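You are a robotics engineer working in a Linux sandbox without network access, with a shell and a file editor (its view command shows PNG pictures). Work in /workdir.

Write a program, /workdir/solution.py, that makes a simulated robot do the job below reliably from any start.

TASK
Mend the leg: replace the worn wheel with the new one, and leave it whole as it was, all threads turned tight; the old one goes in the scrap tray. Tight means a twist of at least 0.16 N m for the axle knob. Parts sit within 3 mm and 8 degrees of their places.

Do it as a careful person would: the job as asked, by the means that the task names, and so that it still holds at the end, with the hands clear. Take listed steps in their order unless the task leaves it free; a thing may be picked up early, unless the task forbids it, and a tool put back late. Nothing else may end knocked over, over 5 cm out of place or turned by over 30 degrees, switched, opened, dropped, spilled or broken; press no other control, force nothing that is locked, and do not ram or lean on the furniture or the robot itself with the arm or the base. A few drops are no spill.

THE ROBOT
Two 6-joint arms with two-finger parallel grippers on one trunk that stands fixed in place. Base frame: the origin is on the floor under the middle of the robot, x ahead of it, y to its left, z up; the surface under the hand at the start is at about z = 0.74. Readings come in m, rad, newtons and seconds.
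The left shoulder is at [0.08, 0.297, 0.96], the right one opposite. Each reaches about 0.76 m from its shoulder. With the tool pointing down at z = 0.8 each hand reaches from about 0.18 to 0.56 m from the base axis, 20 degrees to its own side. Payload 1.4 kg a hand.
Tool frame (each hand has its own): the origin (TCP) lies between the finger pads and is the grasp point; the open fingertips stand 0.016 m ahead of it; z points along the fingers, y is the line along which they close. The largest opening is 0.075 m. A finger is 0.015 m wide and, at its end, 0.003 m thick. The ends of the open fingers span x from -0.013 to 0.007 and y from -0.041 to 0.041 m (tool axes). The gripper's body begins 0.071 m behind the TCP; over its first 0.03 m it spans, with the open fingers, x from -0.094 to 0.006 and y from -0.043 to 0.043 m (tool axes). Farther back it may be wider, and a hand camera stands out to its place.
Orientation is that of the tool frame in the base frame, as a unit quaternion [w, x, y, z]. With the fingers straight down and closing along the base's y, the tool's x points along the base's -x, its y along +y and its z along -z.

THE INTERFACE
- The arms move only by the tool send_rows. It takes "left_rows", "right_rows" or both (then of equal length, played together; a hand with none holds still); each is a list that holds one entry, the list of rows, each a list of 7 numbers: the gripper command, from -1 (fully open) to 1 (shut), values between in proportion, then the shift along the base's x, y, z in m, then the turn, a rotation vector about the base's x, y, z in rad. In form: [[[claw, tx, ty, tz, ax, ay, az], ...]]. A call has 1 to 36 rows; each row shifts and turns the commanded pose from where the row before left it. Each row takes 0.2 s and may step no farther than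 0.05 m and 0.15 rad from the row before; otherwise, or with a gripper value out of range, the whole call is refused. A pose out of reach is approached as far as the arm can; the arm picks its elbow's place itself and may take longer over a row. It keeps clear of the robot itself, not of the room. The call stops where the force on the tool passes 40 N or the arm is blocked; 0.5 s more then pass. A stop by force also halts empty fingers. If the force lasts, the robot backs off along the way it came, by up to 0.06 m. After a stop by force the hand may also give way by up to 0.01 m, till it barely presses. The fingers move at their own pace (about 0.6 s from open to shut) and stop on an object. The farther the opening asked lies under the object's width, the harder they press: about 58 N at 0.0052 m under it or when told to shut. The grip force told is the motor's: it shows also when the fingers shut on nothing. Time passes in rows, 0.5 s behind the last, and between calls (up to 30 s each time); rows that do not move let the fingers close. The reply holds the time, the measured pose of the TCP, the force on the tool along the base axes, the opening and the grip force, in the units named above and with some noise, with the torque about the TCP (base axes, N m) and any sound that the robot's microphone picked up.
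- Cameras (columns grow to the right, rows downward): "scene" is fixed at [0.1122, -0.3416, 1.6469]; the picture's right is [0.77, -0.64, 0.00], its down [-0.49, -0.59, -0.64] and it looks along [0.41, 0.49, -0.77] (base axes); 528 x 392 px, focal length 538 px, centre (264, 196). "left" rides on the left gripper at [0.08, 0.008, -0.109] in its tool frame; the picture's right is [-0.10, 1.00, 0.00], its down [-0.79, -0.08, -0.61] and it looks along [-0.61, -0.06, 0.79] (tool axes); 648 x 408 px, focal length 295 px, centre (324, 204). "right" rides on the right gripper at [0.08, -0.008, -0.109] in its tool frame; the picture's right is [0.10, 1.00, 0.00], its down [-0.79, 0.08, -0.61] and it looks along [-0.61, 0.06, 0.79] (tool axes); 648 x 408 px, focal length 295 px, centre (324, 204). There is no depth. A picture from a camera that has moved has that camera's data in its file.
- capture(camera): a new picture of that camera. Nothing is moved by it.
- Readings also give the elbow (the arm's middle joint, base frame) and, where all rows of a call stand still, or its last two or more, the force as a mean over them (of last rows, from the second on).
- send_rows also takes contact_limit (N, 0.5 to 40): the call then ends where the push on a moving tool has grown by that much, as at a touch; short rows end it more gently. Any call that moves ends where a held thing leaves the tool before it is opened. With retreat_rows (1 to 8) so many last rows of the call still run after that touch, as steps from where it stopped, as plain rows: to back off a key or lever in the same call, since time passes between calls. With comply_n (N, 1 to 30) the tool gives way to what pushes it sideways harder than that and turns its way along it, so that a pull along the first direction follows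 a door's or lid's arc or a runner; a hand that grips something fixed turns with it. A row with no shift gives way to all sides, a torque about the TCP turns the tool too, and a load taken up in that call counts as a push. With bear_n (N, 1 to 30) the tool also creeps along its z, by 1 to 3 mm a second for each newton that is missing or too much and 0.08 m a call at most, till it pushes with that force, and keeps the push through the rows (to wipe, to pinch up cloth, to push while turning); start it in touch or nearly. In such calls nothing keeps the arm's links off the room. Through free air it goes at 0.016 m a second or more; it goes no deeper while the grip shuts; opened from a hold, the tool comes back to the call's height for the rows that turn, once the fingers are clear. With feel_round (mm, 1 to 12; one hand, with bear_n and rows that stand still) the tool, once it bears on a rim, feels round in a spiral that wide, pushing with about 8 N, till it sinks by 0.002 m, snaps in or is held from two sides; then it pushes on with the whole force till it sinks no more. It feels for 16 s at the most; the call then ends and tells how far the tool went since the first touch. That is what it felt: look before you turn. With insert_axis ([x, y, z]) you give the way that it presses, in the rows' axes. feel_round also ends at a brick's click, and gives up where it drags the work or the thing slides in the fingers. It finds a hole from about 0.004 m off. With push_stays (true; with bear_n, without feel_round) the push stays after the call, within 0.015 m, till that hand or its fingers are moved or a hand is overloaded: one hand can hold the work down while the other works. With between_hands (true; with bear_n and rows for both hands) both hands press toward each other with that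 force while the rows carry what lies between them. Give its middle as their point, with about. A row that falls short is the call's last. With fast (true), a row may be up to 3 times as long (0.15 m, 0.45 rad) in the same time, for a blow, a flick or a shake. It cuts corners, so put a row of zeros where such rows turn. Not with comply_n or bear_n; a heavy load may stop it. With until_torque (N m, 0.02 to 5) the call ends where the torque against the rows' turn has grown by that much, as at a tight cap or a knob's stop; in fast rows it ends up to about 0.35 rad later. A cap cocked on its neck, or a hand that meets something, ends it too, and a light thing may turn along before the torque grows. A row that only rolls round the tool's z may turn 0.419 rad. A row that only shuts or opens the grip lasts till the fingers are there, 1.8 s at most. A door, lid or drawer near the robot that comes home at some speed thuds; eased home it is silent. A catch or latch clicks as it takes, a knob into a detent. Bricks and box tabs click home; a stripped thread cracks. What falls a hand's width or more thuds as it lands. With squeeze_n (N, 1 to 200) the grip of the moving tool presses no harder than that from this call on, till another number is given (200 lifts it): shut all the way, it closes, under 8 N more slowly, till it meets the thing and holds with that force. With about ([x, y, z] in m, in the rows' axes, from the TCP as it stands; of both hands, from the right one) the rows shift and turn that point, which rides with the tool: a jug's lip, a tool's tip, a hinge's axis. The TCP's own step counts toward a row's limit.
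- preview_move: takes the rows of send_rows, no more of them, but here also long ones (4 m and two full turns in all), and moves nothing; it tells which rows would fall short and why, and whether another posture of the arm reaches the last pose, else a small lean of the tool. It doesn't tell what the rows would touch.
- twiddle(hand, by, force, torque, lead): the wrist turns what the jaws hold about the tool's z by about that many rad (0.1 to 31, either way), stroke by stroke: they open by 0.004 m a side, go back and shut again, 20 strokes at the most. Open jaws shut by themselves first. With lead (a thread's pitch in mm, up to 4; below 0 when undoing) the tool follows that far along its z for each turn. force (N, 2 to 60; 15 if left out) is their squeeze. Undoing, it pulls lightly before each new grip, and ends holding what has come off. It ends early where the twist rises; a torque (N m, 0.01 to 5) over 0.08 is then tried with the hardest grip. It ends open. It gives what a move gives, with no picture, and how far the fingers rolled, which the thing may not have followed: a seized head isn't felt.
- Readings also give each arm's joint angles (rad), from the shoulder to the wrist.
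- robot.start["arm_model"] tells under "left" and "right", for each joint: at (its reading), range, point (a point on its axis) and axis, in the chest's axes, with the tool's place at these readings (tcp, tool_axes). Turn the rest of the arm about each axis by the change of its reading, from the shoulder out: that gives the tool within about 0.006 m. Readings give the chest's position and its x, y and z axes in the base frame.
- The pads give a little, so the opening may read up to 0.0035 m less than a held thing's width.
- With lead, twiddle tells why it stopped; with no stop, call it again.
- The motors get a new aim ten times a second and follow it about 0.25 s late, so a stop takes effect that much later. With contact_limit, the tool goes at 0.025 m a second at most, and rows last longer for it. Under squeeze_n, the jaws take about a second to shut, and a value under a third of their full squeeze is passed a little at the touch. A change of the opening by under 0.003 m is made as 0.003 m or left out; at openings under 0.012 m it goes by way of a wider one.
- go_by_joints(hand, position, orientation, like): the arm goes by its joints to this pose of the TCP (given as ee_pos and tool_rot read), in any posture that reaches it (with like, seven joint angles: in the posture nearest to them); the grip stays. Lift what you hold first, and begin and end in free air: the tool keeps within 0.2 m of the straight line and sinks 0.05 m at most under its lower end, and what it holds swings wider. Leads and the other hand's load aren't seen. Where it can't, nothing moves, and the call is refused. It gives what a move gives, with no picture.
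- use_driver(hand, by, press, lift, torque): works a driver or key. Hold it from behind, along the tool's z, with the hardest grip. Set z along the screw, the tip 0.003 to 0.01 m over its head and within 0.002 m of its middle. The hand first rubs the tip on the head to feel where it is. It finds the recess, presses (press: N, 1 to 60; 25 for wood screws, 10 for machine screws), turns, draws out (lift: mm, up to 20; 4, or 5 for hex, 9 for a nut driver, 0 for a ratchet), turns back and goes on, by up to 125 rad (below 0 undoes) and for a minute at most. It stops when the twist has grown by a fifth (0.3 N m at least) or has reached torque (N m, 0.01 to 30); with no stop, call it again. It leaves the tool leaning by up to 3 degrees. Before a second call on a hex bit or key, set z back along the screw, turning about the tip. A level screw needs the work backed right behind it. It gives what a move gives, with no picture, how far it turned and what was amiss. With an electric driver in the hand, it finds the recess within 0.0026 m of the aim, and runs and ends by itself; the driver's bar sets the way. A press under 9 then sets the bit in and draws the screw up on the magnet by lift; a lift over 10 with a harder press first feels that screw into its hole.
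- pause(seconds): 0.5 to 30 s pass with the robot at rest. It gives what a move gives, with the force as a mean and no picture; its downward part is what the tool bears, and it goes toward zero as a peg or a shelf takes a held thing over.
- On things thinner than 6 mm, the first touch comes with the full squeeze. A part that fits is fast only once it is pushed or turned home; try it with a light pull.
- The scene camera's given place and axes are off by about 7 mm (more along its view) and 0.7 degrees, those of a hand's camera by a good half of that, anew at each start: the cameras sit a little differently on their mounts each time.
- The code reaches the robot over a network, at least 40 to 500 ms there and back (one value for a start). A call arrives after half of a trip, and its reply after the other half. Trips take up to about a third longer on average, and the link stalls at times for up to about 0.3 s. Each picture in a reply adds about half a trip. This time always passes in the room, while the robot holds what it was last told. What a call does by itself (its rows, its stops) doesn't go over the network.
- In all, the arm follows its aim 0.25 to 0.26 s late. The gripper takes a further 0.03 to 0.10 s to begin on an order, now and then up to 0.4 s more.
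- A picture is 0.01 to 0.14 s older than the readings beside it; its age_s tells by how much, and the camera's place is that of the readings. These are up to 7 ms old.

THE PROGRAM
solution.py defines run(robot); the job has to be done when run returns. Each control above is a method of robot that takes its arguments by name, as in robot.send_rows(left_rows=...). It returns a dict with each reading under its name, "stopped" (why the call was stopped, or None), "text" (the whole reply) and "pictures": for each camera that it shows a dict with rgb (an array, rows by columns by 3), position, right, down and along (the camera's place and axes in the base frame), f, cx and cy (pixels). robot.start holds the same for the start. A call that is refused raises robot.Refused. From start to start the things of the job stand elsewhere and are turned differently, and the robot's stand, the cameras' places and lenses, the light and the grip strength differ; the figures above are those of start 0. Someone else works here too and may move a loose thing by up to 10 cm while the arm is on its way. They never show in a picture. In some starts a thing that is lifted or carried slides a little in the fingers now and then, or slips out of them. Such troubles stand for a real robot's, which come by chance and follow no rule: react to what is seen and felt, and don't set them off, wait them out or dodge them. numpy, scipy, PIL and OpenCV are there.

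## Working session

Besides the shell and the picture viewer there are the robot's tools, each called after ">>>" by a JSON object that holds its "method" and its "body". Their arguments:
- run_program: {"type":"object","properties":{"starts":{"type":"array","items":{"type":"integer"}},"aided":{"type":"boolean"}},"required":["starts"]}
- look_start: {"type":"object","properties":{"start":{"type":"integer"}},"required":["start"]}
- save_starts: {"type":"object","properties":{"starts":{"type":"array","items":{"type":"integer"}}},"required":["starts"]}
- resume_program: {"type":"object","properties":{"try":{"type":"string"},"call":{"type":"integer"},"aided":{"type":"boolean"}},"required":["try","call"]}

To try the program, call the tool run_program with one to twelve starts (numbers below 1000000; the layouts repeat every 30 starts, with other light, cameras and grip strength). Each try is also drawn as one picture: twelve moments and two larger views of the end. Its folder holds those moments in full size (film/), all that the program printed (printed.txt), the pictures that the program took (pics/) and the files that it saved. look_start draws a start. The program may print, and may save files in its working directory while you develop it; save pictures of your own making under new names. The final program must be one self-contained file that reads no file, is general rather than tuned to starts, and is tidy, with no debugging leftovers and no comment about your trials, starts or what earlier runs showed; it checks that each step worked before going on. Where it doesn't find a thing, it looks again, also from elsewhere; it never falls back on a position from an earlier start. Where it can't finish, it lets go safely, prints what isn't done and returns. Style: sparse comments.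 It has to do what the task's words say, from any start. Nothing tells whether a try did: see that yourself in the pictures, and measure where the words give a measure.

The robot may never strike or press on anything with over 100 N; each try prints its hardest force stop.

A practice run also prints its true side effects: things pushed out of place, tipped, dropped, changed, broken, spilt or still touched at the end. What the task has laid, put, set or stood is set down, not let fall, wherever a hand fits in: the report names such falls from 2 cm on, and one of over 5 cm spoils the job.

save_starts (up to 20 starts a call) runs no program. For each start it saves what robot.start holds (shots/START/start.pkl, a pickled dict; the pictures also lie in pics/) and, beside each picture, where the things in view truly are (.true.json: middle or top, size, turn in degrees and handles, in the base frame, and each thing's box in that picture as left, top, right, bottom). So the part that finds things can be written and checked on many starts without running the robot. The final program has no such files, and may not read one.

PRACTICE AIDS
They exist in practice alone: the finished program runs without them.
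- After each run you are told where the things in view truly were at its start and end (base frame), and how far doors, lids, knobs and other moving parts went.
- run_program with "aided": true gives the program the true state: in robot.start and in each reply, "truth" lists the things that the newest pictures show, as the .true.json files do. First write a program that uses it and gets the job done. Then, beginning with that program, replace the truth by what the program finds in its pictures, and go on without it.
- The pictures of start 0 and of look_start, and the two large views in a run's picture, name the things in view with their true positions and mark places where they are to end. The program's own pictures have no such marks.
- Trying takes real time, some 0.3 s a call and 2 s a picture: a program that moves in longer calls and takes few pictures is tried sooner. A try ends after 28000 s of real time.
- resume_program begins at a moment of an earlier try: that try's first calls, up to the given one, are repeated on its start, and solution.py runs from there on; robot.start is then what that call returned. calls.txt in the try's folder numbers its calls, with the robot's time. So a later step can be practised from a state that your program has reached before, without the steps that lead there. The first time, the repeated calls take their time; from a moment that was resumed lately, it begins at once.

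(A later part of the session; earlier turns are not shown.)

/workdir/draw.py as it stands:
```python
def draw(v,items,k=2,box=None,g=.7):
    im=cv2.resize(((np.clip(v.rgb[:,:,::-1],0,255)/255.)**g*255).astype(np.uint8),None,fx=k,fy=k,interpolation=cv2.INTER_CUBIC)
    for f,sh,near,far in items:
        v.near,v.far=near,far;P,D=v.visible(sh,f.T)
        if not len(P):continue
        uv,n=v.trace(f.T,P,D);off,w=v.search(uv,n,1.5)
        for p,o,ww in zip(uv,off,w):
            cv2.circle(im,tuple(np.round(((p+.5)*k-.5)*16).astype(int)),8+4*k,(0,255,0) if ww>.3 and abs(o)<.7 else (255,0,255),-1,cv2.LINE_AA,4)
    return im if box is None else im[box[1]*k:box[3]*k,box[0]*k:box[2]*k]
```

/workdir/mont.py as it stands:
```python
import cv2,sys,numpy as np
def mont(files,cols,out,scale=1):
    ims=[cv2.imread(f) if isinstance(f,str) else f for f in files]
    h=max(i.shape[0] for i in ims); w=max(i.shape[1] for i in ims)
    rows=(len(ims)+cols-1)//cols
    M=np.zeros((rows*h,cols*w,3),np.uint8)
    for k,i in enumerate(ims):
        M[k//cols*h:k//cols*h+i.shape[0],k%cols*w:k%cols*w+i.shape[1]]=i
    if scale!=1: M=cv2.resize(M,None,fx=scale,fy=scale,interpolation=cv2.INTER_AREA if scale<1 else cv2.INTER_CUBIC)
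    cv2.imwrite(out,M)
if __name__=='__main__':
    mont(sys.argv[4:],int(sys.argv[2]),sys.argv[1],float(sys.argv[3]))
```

```bash
cd /workdir; cat p3_view.py p4_world.py
```

```text
# ---------------------------------------------------------------- pictures

Fit = namedtuple('Fit', 'T info pull score support')
NO_FIT = Fit(None, None, None, 0., 0.)


def merit(fit):
    return fit.score * fit.support


class View:
    """One picture. A pose T here is that of a shape in the camera's frame."""

    def __init__(self, picture):
        axes = Rotation.from_matrix(np.c_[picture['right'], picture['down'], picture['along']])
        self.place = pose(axes.as_matrix(), picture['position'])
        self.focal, self.centre = picture['f'], np.array([picture['cx'], picture['cy']]) - .5
        self.rgb = cv2.GaussianBlur(np.asarray(picture['rgb'], np.float32), (0, 0), .6)
        self.size = np.array(self.rgb.shape[1::-1])
        self.dx, self.dy = (cv2.Sobel(self.rgb, -1, *order, scale=1 / 8) for order in ((1, 0), (0, 1)))
        self.level = self.rgb.mean(2) + 25
        self.distance = self.edge_distances()
        self.near, self.far = [], []

    def edge_distances(self):
        """For twelve directions, how far each pixel is from an edge that faces that way."""
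        xx, yy, xy = (self.dx ** 2).sum(2), (self.dy ** 2).sum(2), (self.dx * self.dy).sum(2)
        angle, strength = np.arctan2(2 * xy, xx - yy) / 2, 2000 * np.sqrt(xx + yy) / self.level
        gradient = [(strength * f(angle)).astype(np.int16) for f in (np.cos, np.sin)]
        edges = cv2.Canny(*gradient, 70, 140, L2gradient=True) > 0
        facing = (edges & (np.cos(2 * angle - k * np.pi / 6) > .8) for k in range(12))
        return np.array([cv2.distanceTransform((~f).astype(np.uint8), cv2.DIST_L2, 3) for f in facing]).clip(0, 99)

    def project(self, points):
        return self.focal * points[..., :2] / np.maximum(points[..., 2:], 1e-3) + self.centre

    def framed(self, pixels):
        return ((pixels > 3) & (pixels < self.size - 4)).all(-1)

    def visible(self, shape, T):
        """Edge points in sight. Solids in `near` ride with the camera, those in `far` with the shape."""
        eye = inv(T)[:3, 3]
        points, tangents = shape.edges(eye)
        i = np.flatnonzero(self.framed(self.project(apply(T, points))))
        i = i[~shape.hides(eye, points[i], -2e-4)]
        for other, F in [(s, inv(F) @ T) for s, F in self.near] + [(s, inv(F)) for s, F in self.far]:
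            i = i[~other.hides(apply(F, eye), apply(F, points[i]), 5e-4)]
        i = i[np.unique(self.project(apply(T, points[i])) // 2.5, axis=0, return_index=True)[1]]
        return points[i], tangents[i]

    def trace(self, T, points, tangents):
        pixels = self.project(apply(T, points))
        along = self.project(apply(T, points + 1e-4 * tangents)) - pixels
        along /= np.linalg.norm(along, axis=1)[:, None] + 1e-12
        return pixels, np.c_[-along[:, 1], along[:, 0]]

    def search(self, pixels, normals, reach):
        """Offset and weight of the likeliest edge along each normal."""
        steps = np.arange(-reach - 1, reach + 1.01, .5)
        at = (pixels[:, None] + steps[:, None] * normals[:, None]).astype(np.float32)
        dx, dy = (cv2.remap(d, at, None, cv2.INTER_CUBIC) for d in (self.dx, self.dy))
        nx, ny = normals.T[:, :, None, None]
        across = np.linalg.norm(dx * nx + dy * ny, axis=2)
        along = np.linalg.norm(dy * nx - dx * ny, axis=2)[:, 1:-1]
        level = cv2.remap(self.level, at, None, cv2.INTER_LINEAR)[:, 1:-1]
        a, b, c = across[:, :-2], across[:, 1:-1], across[:, 2:]
        weight = ((b > a) & (b >= c) & (along < .6 * b)) * b * b / (b * b + (.07 * level) ** 2 + 1e-6)
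        offset = np.where(weight > 0, steps[1:-1] + .25 * (a - c) / np.minimum(a + c - 2 * b, -1e-9), 0)
        best = np.arange(len(pixels)), np.argmax(weight * np.exp(-.5 * (offset / (.6 * reach)) ** 2), 1)
        return offset[best], weight[best]

    def slopes(self, T, points, normals):
        """Pixels along the normals for each unit of the shape's twist."""
        Q = apply(T, points)
        g = np.c_[normals, -(normals * Q[:, :2]).sum(1) / Q[:, 2]] * (self.focal / Q[:, 2:]) @ T[:3, :3]
        return np.c_[np.cross(points, g), g]

    def refine(self, shape, T, T0, C0):
        prior = np.linalg.inv(C0)
        for k, reach in enumerate((4, 3, 2.5, 2, 1.5)):
            if k % 2 == 0:
                points, tangents = self.visible(shape, T)
                if len(points) < 20:
                    return NO_FIT
            pixels, normals = self.trace(T, points, tangents)
            offset, weight = self.search(pixels, normals, reach)
            edge = (pixels * normals).sum(1) + offset
            for _ in range(3):
                miss = edge - (self.project(apply(T, points)) * normals).sum(1)
                J = self.slopes(T, points, normals)
                trust = weight / ((1 + (miss / (.3 * reach)) ** 2) * max(reach / 2, 1)) ** 2
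                info, pull = J.T @ (J * trust[:, None]), J.T @ (trust * miss)
                last, axes = T, own_axes(inv(T0) @ T)
                stiffness = axes @ prior @ axes.T
                T = T @ expo(np.linalg.solve(info + stiffness, pull + stiffness @ loga(inv(T) @ T0)))
        match = weight * np.exp(-.5 * (miss / .6) ** 2)
        shared = 1 + trust.sum() / 60  # neighbouring points err alike
        return Fit(last, info / shared, pull / shared, match.mean(), match.sum())

    def find(self, shape, T0, C0):
        """The best fit among the poses that are likely for mean T0 and covariance C0."""
        points, tangents = self.visible(shape, T0)
        if len(points) < 20:
            return NO_FIT
        random = np.random.default_rng(0)
        some = random.permutation(len(points))[:130]
        points, (_, normals) = points[some], self.trace(T0, points[some], tangents[some])
        facing = np.round(np.arctan2(normals[:, 1], normals[:, 0]) * 12 / np.pi).astype(int) % 12
        J, prior = self.slopes(T0, points, normals), np.linalg.inv(C0)

        def draw(C, *count):
            return random.multivariate_normal(np.zeros(6), C, count, check_valid='ignore')

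        def rate(twists, blur):
            x = twists.reshape(-1, 6)
            moved = points @ Rotation.from_rotvec(-x[:, :3]).as_matrix() + x[:, None, 3:]
            u, v = np.clip(np.round(self.project(apply(T0, moved))), 0, self.size - 1).astype(int).transpose(2, 0, 1)
            match = np.mean(1 / (1 + (self.distance[facing, v, u] / blur) ** 2), 1)
            return (match - .002 * ((x @ prior) * x).sum(1)).reshape(twists.shape[:-1])

        twists = draw(1.5 * C0, 4000)
        scores = rate(twists, 4)
        for keep, blur in ((50, 4), (30, 3), (20, 2), (12, 1.5), (8, 1)):
            twists = twists[np.argsort(-scores)[:keep], None]
            steps = draw(np.linalg.inv(2 * prior + 6 * J.T @ J / (len(J) * blur ** 2)), keep, 1800 // keep)
            twists = np.concatenate([twists, twists + steps], 1)
            scores = rate(twists, blur)
            twists, scores = twists[np.arange(keep), scores.argmax(1)], scores.max(1)
        fits = [self.refine(shape, T0 @ expo(x), T0, C0) for x in [np.zeros(6), *twists[np.argsort(-scores)[:3]]]]
        return max(fits, key=merit)

    def candidates(self, shape, table):
        """Poses on the table at which the shape's colours stand out most."""
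        rays = (grid(*(np.arange(0, n, 4) for n in self.size)) - self.centre) / self.focal
        rays = np.c_[rays, np.ones(len(rays))] / 4
        hidden = np.any([s.hides(inv(F)[:3, 3], apply(inv(F), rays), .002) for s, F in self.near], 0)
        hidden = hidden.reshape(-(-self.size // 4))
        spots = grid(np.arange(.16, .74, .007), np.arange(-.6, .6, .007), [0])
        spots = spots[self.framed(self.project(apply(table, spots)))]
        yaws = np.arange(0, shape.period, 12) if shape.period > 60 else np.zeros(1)
        scores = np.zeros((len(yaws), len(spots)))
        for mix, inside, around in shape.patches:
            colour = np.log(self.rgb + 10) @ np.array(mix, np.float32)
            for k, yaw in enumerate(yaws):
                for sign, points in ((1, inside), (-1, around)):
                    pixels = self.project(apply(table, spots)[:, None] + apply(turn(yaw), points) @ table[:3, :3].T)
                    u, v = np.clip(np.round(pixels), 0, self.size - 1).astype(int).T
                    seen = self.framed(pixels).T & ~hidden[u // 4, v // 4]
                    mean = (colour[v, u] * seen).sum(0) / np.maximum(seen.sum(0), 1)
                    scores[k] += np.where(seen.mean(0) > .5, sign * mean, -9)
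        found = []
        while len(found) < 7 and scores.size and scores.max() > .15:
            k, i = np.unravel_index(scores.argmax(), scores.shape)
            found.append(shift(*spots[i]) @ turn(yaws[k]))
            alike = np.abs(wrap(yaws - yaws[k], shape.period or 1)) < 20
            scores[np.ix_(alike, np.linalg.norm(spots - spots[i], axis=1) < .035)] = 0
        return found


# ---------------------------------------------------------------- estimation

class Chain:
    """The six joints of an arm, in the base frame."""
    JOINTS = [0, 1, 3, 4, 5, 6]

    def __init__(self, start, hand):
        model, chest = start['arm_model'][hand], np.array(start['chest position'])
        self.home, self.limits, points, axes = (np.array(model[key])[self.JOINTS] for key in ('at', 'range', 'point', 'axis'))
        self.points, self.axes = points + chest, axes / np.linalg.norm(axes, axis=1)[:, None]
        self.tool = pose(Rotation.from_matrix(np.transpose(model['tool_axes'])).as_matrix(), model['tcp'] + chest)

    def forward(self, q):
        """The tool's pose, its Jacobian in base axes, and a point on each joint."""
        R, p, points, axes = np.eye(3), np.zeros(3), [], []
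        for point, axis, angle in zip(self.points, self.axes, q - self.home):
            points.append(R @ point + p)
            axes.append(R @ axis)
            R = R @ rotation(axis * angle)
            p = points[-1] - R @ point
        T, points = pose(R, p) @ self.tool, np.array(points)
        return T, np.c_[axes, np.cross(axes, T[:3, 3] - points)].T, points

    def inverse(self, goal, q):
        """Joint angles near q, limits aside, and whether they reach the goal."""
        for _ in range(25):
            T, J, _ = self.forward(q)
            error = gap(goal, T)
            if np.abs(error).max() < 1e-5:
                return q, True
            step = J.T @ np.linalg.solve(J @ J.T + 1e-5 * np.eye(6), error)
            q = q + step * min(1, .4 / np.abs(step).max())
        return q, False

    def weight_torques(self, q):
        T, J, points = self.forward(q)
        middles = ((points[1] + points[2]) / 2, (points[2] + points[3]) / 2, points[3], points[5] + .04 * T[:3, 2])
        torques = np.zeros(6)
        for mass, middle, n in zip((1, 1, .5, 1), middles, (2, 3, 4, 6)):
            torques[:n] += mass * (np.cross(middle - points[:n], (0, 0, -9.8)) * J[:3, :n].T).sum(1)
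        return torques


class World:
    """A Kalman filter over a tree of frames and the flaws of both arms' joint readings.

    A frame's error is a twist about its origin in its parent's axes. An arm's flaws are six joint
    offsets, the sag of four joints under the arm's weight, and the play of the first joint.
    """
    UNEXPLAINED = spread(.2, .7)

    def __init__(self, start):
        self.P, self.slot, self.parent, self.offset = np.zeros((0, 0)), {}, {}, {}
        self.chain, self.joints, self.flaws, self.way = {}, {}, {}, {}
        self.place('table', None, shift(z=TABLE), spread((.05, .05, .001), (.01, .01, 2)))
        for hand, side in SIDE.items():
            chain = self.chain[hand] = Chain(start, hand)
            self.joints[hand], self.way[hand] = chain.home, 0.
            self.flaws[hand] = np.radians([0, 0, 0, 0, 0, 0, .04, .08, .08, .1, -.1])
            self.allot(hand + ' arm', np.diag(np.radians([1, 3, 3, 3, 2, 3, .1, .15, .2, .2, .03]) ** 2))
            self.place(hand, hand + ' arm', np.eye(4), self.UNEXPLAINED)
            mount = camera_mount(hand)
            self.place(hand + ' camera', hand, mount, own_axes(mount).T @ spread(.25, (2.5, 2.5, 4.6)) @ own_axes(mount))
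            self.joints[hand] = chain.inverse(tool_pose((.42, .2 * side, .85), 0, 0), chain.home)[0]
            # The flaws turn the tool much more than they shift it.
            self.observe(None, hand, chain.forward(self.joints[hand])[0], np.linalg.inv(spread(20, 4)))
            self.joints[hand] = chain.home

    def allot(self, name, C):
        if name not in self.slot:
            self.slot[name] = slice(len(self.P), len(self.P) + len(C))
            self.P = block_diag(self.P, C)
        slot = self.slot[name]
        self.P[slot], self.P[:, slot] = 0, 0
        self.P[slot, slot] = C

    def place(self, name, parent, T, C):
        self.parent[name], self.offset[name] = parent, T
        self.allot(name, C)

    def loosen(self, name, C):
        self.P[self.slot[name], self.slot[name]] += C

    def attach(self, name, parent):
        T, J = self.between(parent, name)
        F = np.eye(len(self.P))
        F[self.slot[name]] = own_axes(T).T @ J
        self.parent[name], self.offset[name], self.P = parent, T, F @ self.P @ F.T

    def flaw_effects(self, hand, q):
        sag = np.diag(self.chain[hand].weight_torques(q))[:, 1:5]
        return np.c_[np.eye(6), sag, np.eye(6)[0] * self.way[hand]]

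    def linearised(self, name):
        """A frame's pose in the base frame, and its own-axes twist for each unit of the state."""
        J = np.zeros((6, len(self.P)))
        if name is None:
            return np.eye(4), J
        if name.endswith(' arm'):
            hand = name.split()[0]
            effects = self.flaw_effects(hand, self.joints[hand])
            T, joints, _ = self.chain[hand].forward(self.joints[hand] + effects @ self.flaws[hand])
            J[:, self.slot[name]] = own_axes(T) @ joints @ effects
            return T, J
        T, J = self.linearised(self.parent[name])
        J = adjoint(inv(self.offset[name])) @ J
        J[:, self.slot[name]] += own_axes(self.offset[name])
        return T @ self.offset[name], J

    def between(self, origin, name):
        (A, Ja), (B, Jb) = self.linearised(origin), self.linearised(name)
        return inv(A) @ B, Jb - adjoint(inv(B) @ A) @ Ja

    def where(self, name, origin=None):
        return self.between(origin, name)[0]

    def expect(self, origin, name):
        T, J = self.between(origin, name)
        return T, J @ self.P @ J.T

    def observe(self, origin, name, T, info, pull=0.):
        """Takes in a measurement whose log-likelihood at T @ expo(x) is pull.x - x.info.x / 2."""
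        moved = np.zeros(len(self.P))
        for _ in range(3):
            now, J = self.between(origin, name)
            gain = self.P @ J.T @ np.linalg.inv(np.eye(6) + info @ (J @ self.P @ J.T + spread(.04, .1)))
            step = gain @ (pull - info @ (loga(inv(T) @ now) - J @ moved)) - moved
            moved += step
            for frame in self.offset:
                self.offset[frame] = nudged(self.offset[frame], step[self.slot[frame]])
            for hand in self.flaws:
                self.flaws[hand] = self.flaws[hand] + step[self.slot[hand + ' arm']]
        self.P -= gain @ info @ J @ self.P
        self.P = (self.P + self.P.T) / 2

    def read(self, hand, reading):
        q = self.chain[hand].inverse(reading, self.joints[hand])[0]
        change, self.joints[hand] = q - self.joints[hand], q
        self.way[hand] = np.clip(self.way[hand] + change[0] / .004, -1, 1)
        keep, slot = np.exp(-np.linalg.norm(change) / .8), self.slot[hand]
        self.offset[hand] = expo(keep * loga(self.offset[hand]))
        self.P[slot] *= keep
        self.P[:, slot] *= keep
        self.loosen(hand, (1 - keep ** 2) * self.UNEXPLAINED + spread(.03, .1))

    def joints_for(self, hand, goal):
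        """The joint readings at which the tool truly is at goal, and whether it can be."""
        q, reached = self.chain[hand].inverse(goal @ inv(self.offset[hand]), self.joints[hand])
        return q - self.flaw_effects(hand, q) @ self.flaws[hand], reached

    def reading_for(self, hand, goal):
        return self.chain[hand].forward(self.joints_for(hand, goal)[0])[0]

    def reaches(self, hand, goals, margin=5):
        low, high = self.chain[hand].limits.T + np.radians([[margin], [-margin]])
        solutions = (self.joints_for(hand, goal) for goal in goals)
        return all(reached and (q > low).all() and (q < high).all() for q, reached in solutions)
```

```bash
cd /workdir; cat p5_arm.py p6_job.py; cat vt.py
```

```text
# ---------------------------------------------------------------- motion

class Arm:
    """Moves one hand. Goals are true poses of the tool in the base frame."""

    def __init__(self, robot, world, hand):
        self.robot, self.world, self.hand, self.side = robot, world, hand, SIDE[hand]
        self.holds, self.trim = None, np.zeros(6)
        self.take_in(robot.start)
        self.command, self.claw = self.reading, -1.

    def take_in(self, reply):
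        w, x, y, z = reply[self.hand + '_tool_rot']
        self.reading = pose(Rotation.from_quat([x, y, z, w]).as_matrix(), reply[self.hand + '_ee_pos'])
        self.opening, self.reply = reply[self.hand + '_width'], reply
        self.world.read(self.hand, self.reading)

    @property
    def at(self):
        return self.world.where(self.hand)

    def outward(self, point):
        """The azimuth from the arm's first joint to a point."""
        x, y, _ = point - self.world.chain[self.hand].points[0]
        return np.degrees(np.arctan2(y, x))

    def rows(self, start, end, pace):
        twist = gap(end, start)
        n = int(max(np.linalg.norm(twist[:3]) / .145, np.linalg.norm(twist[3:]) / .035) / pace) + 1
        return [[self.claw, *map(float, np.roll(twist, 3) / n)]] * n

    def send(self, rows, **options):
        """Plays the rows and tells whether they ran to their end."""
        for first in range(0, len(rows), 36):
            self.take_in(self.robot.send_rows(**{self.hand + '_rows': [rows[first:first + 36]]}, **options))
            if self.reply['stopped']:
                self.command = self.reading
                return False
        return True

    def go(self, *goals, pace=1., **options):
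        rows = []
        for goal in goals:
            aim = nudged(self.world.reading_for(self.hand, goal), self.trim)
            rows += self.rows(self.command, aim, pace)
            self.command = aim
        return self.send(rows, **options)

    def fly(self, *goals, **options):
        """A move through free air. Falling short resets the robot's command without a word."""
        self.go(*goals, **options)
        miss = gap(self.command, self.reading)
        if np.linalg.norm(miss[3:]) > .012 or np.linalg.norm(miss[:3]) > .07:
            self.command, self.trim = self.reading, np.zeros(6)

    def settle(self, goal, within=.001, tries=4):
        """Goes to goal and trims away what friction and load leave."""
        self.fly(goal)
        for _ in range(tries):
            miss = gap(goal, self.at)
            if np.linalg.norm(miss[3:]) < within and np.linalg.norm(miss[:3]) < .017:
                break
            self.trim = np.clip(self.trim + .8 * miss, -TRIM_LIMIT, TRIM_LIMIT)
            self.fly(goal)
        return np.linalg.norm(gap(goal, self.at)[3:]) < .004

    def aloft(self, T):
        clear = TABLE + AXLE_TIP + (.065 if self.holds and 'wheel' in self.holds else .04)
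        return shift(z=max(clear - T[2, 3], 0)) @ T

    def travel(self, goal):
        """Goes over the top of everything unless the goal is close by."""
        here = self.at
        if np.linalg.norm(gap(goal, here)[3:5]) > .025:
            self.trim = np.zeros(6)
            self.fly(self.aloft(here), self.aloft(goal))
        self.fly(goal)

    def can_reach(self, goals):
        if not self.world.reaches(self.hand, goals):
            return False
        poses = [self.command] + [self.world.reading_for(self.hand, goal) for goal in goals]
        rows = [[self.claw, *map(float, np.roll(gap(b, a), 3))] for a, b in zip(poses, poses[1:])]
        reply = self.robot.preview_move(**{self.hand + '_rows': [rows]})
        print(reply)
        return True

    def open(self, opening):
        self.claw, self.holds = 1 - 2 * min(opening, FULL_OPENING) / FULL_OPENING, None
        self.send([[self.claw, 0, 0, 0, 0, 0, 0]] * 2)

    def shut(self, squeeze):
        self.claw = 1.
        self.send([[self.claw, 0, 0, 0, 0, 0, 0]] * 3, squeeze_n=squeeze)


TRIM_LIMIT = np.array([.04, .04, .04, .008, .008, .014])


# ---------------------------------------------------------------- seeing

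class Eyes:
    """Finds the things in the hand cameras' pictures and keeps the world up to date."""

    def __init__(self, robot, world, arms):
        self.robot, self.world, self.arms = robot, world, arms
        self.shapes = {'leg': leg_shape(), 'tray': tray_shape(), 'knob': knob_shape(), 'cover': cover_shape(),
                       'worn wheel': wheel_shape(True), 'new wheel': wheel_shape(False)}
        self.seated = ['worn wheel', 'cover']
        self.known = {'worn wheel', 'cover', 'knob'}
        world.place('leg', 'table', np.eye(4), np.eye(6))
        for name in self.known:
            self.thread(name, PARTS[name].seat, 0, 18)

    def thread(self, name, height, yaw=0., doubt=.01):
        """Notes that a part is on the axle."""
        self.world.place(name, 'leg', shift(z=height) @ turn(yaw), spread((.2, .2, doubt), (.15, .15, .4)))

    def look(self, arm):
        view = View(self.robot.capture(camera=arm.hand)['pictures'][arm.hand])
        view.hand, view.camera = arm.hand, arm.hand + ' camera'
        self.world.read(arm.hand, view.place @ inv(camera_mount(arm.hand)))
        return view

    def calibrate(self, view):
        """Finds how the camera sits on the hand from the open fingers in its picture."""
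        view.near = view.far = []
        fit = view.find(finger_outline(self.arms[view.hand].opening), *self.world.expect(view.camera, view.hand))
        if fit.score > .6:
            self.world.observe(view.camera, view.hand, *fit[:3])
        return fit.score > .6

    def stage(self, view, name):
        """Tells the view what may hide a thing, and returns the thing's shape."""
        shape, whole = self.shapes[name], [name]
        if name == 'leg':
            shape, whole = Shape(360).add(shape, np.eye(4)), whole + self.seated
            for part in self.seated:
                shape.add(self.shapes[part], self.world.offset[part])
        others = {other: self.shapes[other] for other in sorted(self.known) if other not in whole
                  and (self.world.parent[other] != 'leg' or 'leg' in self.known or name == 'leg')}
        others.update({hand: gripper_shape(arm.opening) for hand, arm in self.arms.items()})
        view.near, view.far = [], []
        for other, solid in others.items():
            if view.hand in (other, self.world.parent[other]):
                view.near.append((solid, self.world.where(other, view.camera)))
            else:
                view.far.append((solid, self.world.where(other, name)))
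        return shape

    def slack(self, name):
        """How far a thing may have moved unnoticed."""
        parent, yaw = self.world.parent[name], 5 if self.shapes[name].period else .01
        if parent == 'table':
            return spread((.01, .01, yaw), (7, 7, .01))
        if parent == 'leg':
            return spread((.5, .5, 2 * yaw), (.2, .2, 2))
        return spread((2, 5, 2), (2.5, .7, 2.5))

    def see(self, view, name):
        """Fits a thing near where it is expected."""
        if not {name, self.world.parent.get(name)} <= self.known | {'table', *SIDE}:
            return False
        shape, slack = self.stage(view, name), self.slack(name)
        T0, C0 = self.world.expect(view.camera, name)
        axes = own_axes(self.world.offset[name])
        loose = axes @ slack @ axes.T
        fit = view.find(shape, T0, 2 * C0 + loose + spread(.1, .2))
        if fit.score < .33:
            return False
        pull = fit.pull - fit.info @ loga(inv(fit.T) @ T0)

        def evidence(C):
            M = np.eye(6) + fit.info @ (C + spread(.04, .1))
            return (pull @ (C + spread(.04, .1)) @ np.linalg.solve(M, pull) - np.linalg.slogdet(M)[1]) / 2
        if evidence(C0 + loose) > evidence(C0) + 2:
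            self.world.loosen(name, slack)
        self.world.observe(view.camera, name, *fit[:3])
        return True

    def spot(self, view, name):
        """Looks for a thing all over the table."""
        period = self.shapes[name].period
        anywhere = spread((.1, .1, 18 if period == 60 else 6 if period else .01), (25, 25, .2))
        self.known.discard(name)
        self.world.place(name, 'table', np.eye(4), anywhere)
        best = NO_FIT
        for T in view.candidates(self.stage(view, name), self.world.where('table', view.camera)):
            self.world.place(name, 'table', T, anywhere)
            fit = view.find(self.stage(view, name), *self.world.expect(view.camera, name))
            best = max(best, fit, key=merit)
        if best.score < .45 or best.support < 25:
            return False
        T = self.world.where(view.camera, 'table') @ best.T
        self.world.place(name, 'table', shift(*T[:2, 3]) @ turn(heading(T)), spread((.1, .1, 90 if period else .01), (300, 300, .2)))
        self.world.observe(view.camera, name, *best[:3])
        self.known.add(name)
        return True


for f in ('p1_geom','p2_shapes','p3_view','p4_world','p5_arm','p6_job'):exec(open(f+'.py').read())
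import pickle,json,time,sys
from mont import mont
np.set_printoptions(suppress=True,linewidth=200,precision=1)
exec(open('draw.py').read())
class R:
    def capture(s,camera):return s.next
_f=View.find;LAST=[]
def find(s,sh,T0,C0):
    f=_f(s,sh,T0,C0);LAST.append((f,sh,list(s.near),list(s.far)));return f
View.find=find
for s in map(int,sys.argv[1:]):
    r=R();r.start=pickle.load(open(f'shots/{s}/start.pkl','rb'));W=World(r.start);A={h:Arm(r,W,h) for h in SIDE};E=Eyes(r,W,A);tru={};ims=[]
    for h in SIDE:
        r.next=r.start;v=E.look(A[h]);print(h,E.calibrate(v),LAST[-1][0].score)
    for x in pickle.load(open(f'runs/009_start{s}/log.pkl','rb')):
        for t in x['r'].get('truth',[]):tru[t['name']]=t
        if x['kind']=='move':A[x['h']].take_in(x['r']);continue
        if x['kind']!='pic':continue
        r.next=x['r'];v=E.look(A[x['h']]);out=f"{x['h'][0]} {x['tag']:5s}";t0=time.time();before=W.where(x['h']);items=[]
        for n in {'leg':['leg','knob'],'wheel':['new wheel'],'home':['leg','tray' if x['h']=='right' else 'new wheel'],'fing':[]}[x['tag']]:
            LAST.clear();pre=n in E.known and W.where(n,v.camera);ok=E.see(v,n)
            if not ok and LAST and n=='leg':items.append((Fit(pre,0,0,0,0),*LAST[0][1:]))
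            if not ok and n!='knob' and (n not in E.known or n!='leg'):ok=E.spot(v,n);out+=' SPOT'+str([round(float(l[0].score),2) for l in LAST])
            b=max(LAST,key=lambda l:l[0].score*l[0].support,default=None)
            if ok:items.append(b)
            t=tru[{'leg':'axle knob','knob':'axle knob','tray':'scrap tray'}.get(n,n)];T=W.where(n) if n in W.offset else np.eye(4)
            out+=f" | {n} {ok} {b[0].score if b else 0:.2f} {b[0].support if b else 0:.0f} {1e3*(T[:2,3]-t['centre'][:2])} z {1e3*T[2,3]:.1f} {wrap(heading(T)-t['yaw'],E.shapes[n].period or 1e-3):.1f}"
        d=gap(W.where(x['h']),before)
        if x['tag']!='fing':
          if 'False' in out or 'SPOT' in out or x['tag']=='home':print(len(ims),out,'corr',np.degrees(d[:3]),1e3*d[3:],'%.1fs'%(time.time()-t0))
          ims.append(draw(v,items,1))
    for h in SIDE:print(h,np.degrees(W.flaws[h]))
    mont([ims[i] for i in eval(__import__('os').environ.get('IM','0,4,16,17'))],2,'v/a.png',1.3)
```

View /workdir/start0/pics/000_scene.png

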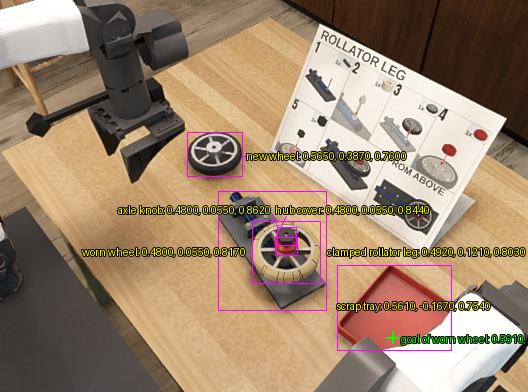

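```bash
cd /workdir; cat draw.py; cat mont.py; cat kt.py; ls runs; cat shots/0/pics/000_scene.true.json | head -c 2500; ls shots/0 shots/0/pics
```

```text
def draw(v,items,k=2,box=None,g=.7):
    im=cv2.resize(((np.clip(v.rgb[:,:,::-1],0,255)/255.)**g*255).astype(np.uint8),None,fx=k,fy=k,interpolation=cv2.INTER_CUBIC)
    for f,sh,near,far in items:
        v.near,v.far=near,far;P,D=v.visible(sh,f.T)
        if not len(P):continue
        uv,n=v.trace(f.T,P,D);off,w=v.search(uv,n,1.5)
        for p,o,ww in zip(uv,off,w):
            cv2.circle(im,tuple(np.round(((p+.5)*k-.5)*16).astype(int)),8+4*k,(0,255,0) if ww>.3 and abs(o)<.7 else (255,0,255),-1,cv2.LINE_AA,4)
    return im if box is None else im[box[1]*k:box[3]*k,box[0]*k:box[2]*k]
import cv2,sys,numpy as np
def mont(files,cols,out,scale=1):
    ims=[cv2.imread(f) if isinstance(f,str) else f for f in files]
    h=max(i.shape[0] for i in ims); w=max(i.shape[1] for i in ims)
    rows=(len(ims)+cols-1)//cols
    M=np.zeros((rows*h,cols*w,3),np.uint8)
    for k,i in enumerate(ims):
        M[k//cols*h:k//cols*h+i.shape[0],k%cols*w:k%cols*w+i.shape[1]]=i
    if scale!=1: M=cv2.resize(M,None,fx=scale,fy=scale,interpolation=cv2.INTER_AREA if scale<1 else cv2.INTER_CUBIC)
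    cv2.imwrite(out,M)
if __name__=='__main__':
    mont(sys.argv[4:],int(sys.argv[2]),sys.argv[1],float(sys.argv[3]))
for f in ('p1_geom','p2_shapes','p3_view','p4_world'):exec(open(f+'.py').read())
import pickle,json,time
np.set_printoptions(suppress=True,linewidth=200,precision=2)
for s in range(30):
    st=pickle.load(open(f'shots/{s}/start.pkl','rb'));T={'scrap tray':{'centre':[.5,-.3,.754]},'new wheel':{'centre':[.5,.3,.76]}};T.update({t['name']:t for c in('scene','left','right') for t in json.load(open(f'shots/{s}/pics/000_{c}.true.json'))['things']})
    W=World(st);k=np.array(T['axle knob']['centre']);w=np.array(T['new wheel']['centre']);tr=np.array(T['scrap tray']['centre']);t0=time.time()
    out=f'{s:2d} {k[:2]}'
    for h,sd in SIDE.items():
        az=lambda p:np.degrees(np.arctan2(p[1]-.3*sd,p[0]-.06))
        def mt(ps,offs=(0,)):
            ok=[t for t in range(0,55,3) if W.reaches(h,[tool_pose(p,az(p)+o,t) for p in ps for o in offs])]
            return (ok[0],ok[-1]) if ok else None
        out+=f' | {h} d={np.hypot(k[0]-.06,k[1]-.3*sd):.2f} knob {mt([k,k+[0,0,.03]])} s60 {mt([k,k+[0,0,.02]],(-60,0,60))} s90 {mt([k,k+[0,0,.02]],(-90,0,90))} wh {mt([k+[0,0,-.03],k+[0,0,.07]])} {mt([w+[0,0,.01]]) if h=="left" else mt([tr+[0,0,.02]])}'
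    print(out)
print(np.degrees(W.chain['right'].limits.T))
for z in(.76,.78):print(np.degrees(W.joints_for('right',tool_pose((.305,-.29,z-.016),0,20))[0]))
003_start4
004_start4
005_start4
006_start4
007_start4
008_start4
009_start0
009_start1
009_start12
009_start3
009_start6
009_start9
010_start4
{"time_s": 0.0, "things": [{"name": "clamped rollator leg", "centre": [0.492, 0.121, 0.803], "size": [0.265, 0.1, 0.126], "yaw": -100.0, "tilt": 0, "foot_top_z": [0.74, 0.866], "box": [218, 191, 326, 310]}, {"name": "new wheel", "centre": [0.565, 0.387, 0.76], "size": [0.125, 0.125, 0.04], "yaw": -115.0, "tilt": 0, "foot_top_z": [0.74, 0.78], "handles": [[0.57, 0.333, 0.765]], "box": [187, 132, 242, 176]}, {"name": "hub cover", "centre": [0.48, 0.055, 0.844], "size": [0.04, 0.038, 0.015], "yaw": -100.0, "tilt": 0, "foot_top_z": [0.837, 0.852], "box": [275, 237, 297, 255]}, {"name": "axle knob", "centre": [0.48, 0.055, 0.862], "size": [0.033, 0.033, 0.019], "yaw": -100.0, "tilt": 0, "foot_top_z": [0.852, 0.871], "box": [277, 227, 296, 245]}, {"name": "worn wheel", "centre": [0.48, 0.055, 0.817], "size": [0.125, 0.125, 0.04], "yaw": -100.0, "tilt": 0, "foot_top_z": [0.797, 0.837], "handles": [[0.499, 0.004, 0.822]], "box": [252, 221, 320, 283]}, {"name": "leg scrap", "top": [0.561, -0.167, 0.744], "size": [0.164, 0.164], "yaw": -83.0}, {"name": "scrap tray", "centre": [0.561, -0.167, 0.754], "size": [0.17, 0.17, 0.028], "yaw": -83.0, "tilt": 0, "foot_top_z": [0.74, 0.768], "box": [337, 265, 451, 350]}]}shots/0:
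pics
start.pkl

shots/0/pics:
000_left.json
000_left.png
000_left.true.json
000_right.json
000_right.png
000_right.true.json
000_scene.json
000_scene.png
000_scene.true.json
```

```bash
cd /workdir; ls runs/006_start4 | head -20; head -c 1500 runs/006_start4/calls.txt; echo; cat runs/006_start4/report.txt 2>/dev/null | head -40; cat xlib.py | head -80
```

```text
calls.txt
film
film.png
log.pkl
pics
printed.txt
solution.py
1 3.4 s send_rows
2 5.4 s send_rows
3 5.5 s capture
4 6.9 s send_rows
5 7.0 s capture
6 7.2 s capture
7 9.0 s send_rows
8 11.4 s send_rows
9 12.4 s send_rows
10 14.8 s send_rows
11 16.4 s send_rows
12 18.9 s send_rows
13 19.9 s send_rows
14 22.3 s send_rows
15 23.9 s send_rows
16 26.3 s send_rows
17 27.3 s send_rows
18 29.6 s send_rows
19 31.2 s send_rows
20 33.6 s send_rows
21 34.8 s send_rows
22 34.9 s capture
23 36.2 s send_rows
24 37.2 s send_rows
25 39.6 s send_rows
26 41.4 s send_rows
27 43.8 s send_rows
28 44.8 s send_rows
29 47.2 s send_rows
30 48.8 s send_rows
31 51.2 s send_rows
32 52.1 s send_rows
33 54.5 s send_rows
34 56.2 s send_rows
35 58.6 s send_rows
36 59.6 s send_rows
37 62.0 s send_rows
38 64.0 s send_rows
39 66.4 s send_rows
40 67.6 s send_rows
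41 67.7 s capture
42 68.8 s send_rows
43 69.8 s send_rows
44 72.2 s send_rows
45 73.7 s send_rows
46 76.1 s send_rows
47 77.1 s send_rows
48 79.5 s send_rows
49 81.1 s send_rows
50 83.5 s send_rows
51 84.5 s send_rows
52 86.9 s send_rows
53 88.5 s send_rows
54 90.9 s send_rows
55 91.9 s send_rows
56 94.3 s send_rows
57 95.9 s send_rows
58 98.2 s send_rows
59 99.4 s send_rows
60 99.5 s capture
61 100.6 s send_rows
62 101.6 s send_rows
63 104.0 s send_rows
64 105.5 s send_rows
65 107.9 s send_rows
66 108.9 s send_rows
67 111.3 s send_rows
68 112.9 s send_rows
69 115.3 s send_rows
70 116.3 s send_rows
71 118.7 s send_rows
72 120.3 s send_rows
73 122.7 s send_rows
74 123.7 s send_rows
75 126.1 s send_rows
76 127.7 s se
import numpy as np, pickle
from scipy.spatial.transform import Rotation as Rot
np.set_printoptions(suppress=True,linewidth=200)
def rot(q): return Rot.from_quat([q[1],q[2],q[3],q[0]]).as_matrix()
DOWN=np.diag([-1.,1,-1])
def Rz(a):return Rot.from_euler('z',a,degrees=True).as_matrix()
def Ry(a):return Rot.from_euler('y',a,degrees=True).as_matrix()
def ori(az,t): return Rz(az)@Ry(-t)@DOWN
def rv(R): return Rot.from_matrix(R).as_rotvec()
LOG=[]
class Arm:
    def __init__(s,robot,h):
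        s.r=robot;s.h=h;s.g=-1;s.read(robot.start);s.sync();s.g=1-2*s.w/.075 if s.w>.05 else 1
        s.g=max(s.g,-1)
    def sync(s): s.cp=s.p.copy();s.cR=s.R.copy()
    def read(s,r):
        h=s.h;s.p=np.array(r[h+'_ee_pos']);s.R=rot(r[h+'_tool_rot']);s.f=np.array(r[h+'_force']);s.m=np.array(r[h+'_moment']);s.w=r[h+'_width'];s.last=r
    def seg(s,p=None,R=None,w=None,v=.03,om=.12,n=None):
        p=s.cp if p is None else np.array(p,float);R=s.cR if R is None else R
        if w is not None:s.g=float(np.clip(1-2*w/.075,-1,1))
        d=p-s.cp;a=rv(R@s.cR.T)
        n=n or int(max(np.linalg.norm(d)/v,np.linalg.norm(a)/om))+1
        s.cp=p.copy();s.cR=R
        return [[s.g,*map(float,d/n),*map(float,a/n)]]*n
    def send(s,rows,tag='',**k):
        r=s.r.send_rows(**{s.h+'_rows':[rows]},**k);s.read(r)
        LOG.append(dict(kind='move',h=s.h,tag=tag,cp=s.cp.copy(),cR=s.cR.copy(),r={k:v for k,v in r.items() if k not in('text','pictures')}))
        if tag: print(tag,'t',r['time_s'],'p',s.p,'e',np.round(1e3*(s.p-s.cp),1),np.round(np.degrees(rv(s.R@s.cR.T)),1),r['stopped'] or '','f',s.f,s.m,'w',s.w,r[s.h+'_gripper_force'],[v for k,v in r.items() if 'sound' in k or 'heard' in k])
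        extra=[l for l in r['text'].split('\n') if l[:4] not in('left','righ','time','ches')]
        if extra:print('   >>',extra)
        if r['stopped'] or (extra and 'contact_limit' in k): s.sync()
        return r
    def go(s,p=None,R=None,w=None,tag='',v=.03,om=.12,n=None,**k): return s.send(s.seg(p,R,w,v,om,n),tag,**k)
    def cap(s,tag='',cam=None):
        r=s.r.capture(camera=cam or s.h);LOG.append(dict(kind='pic',h=cam or s.h,tag=tag,r=r));return r
def tr(r,name):
    for t in r.get('truth',[]):
        if t['name']==name:return t
def dump(): pickle.dump(LOG,open('log.pkl','wb'))
```

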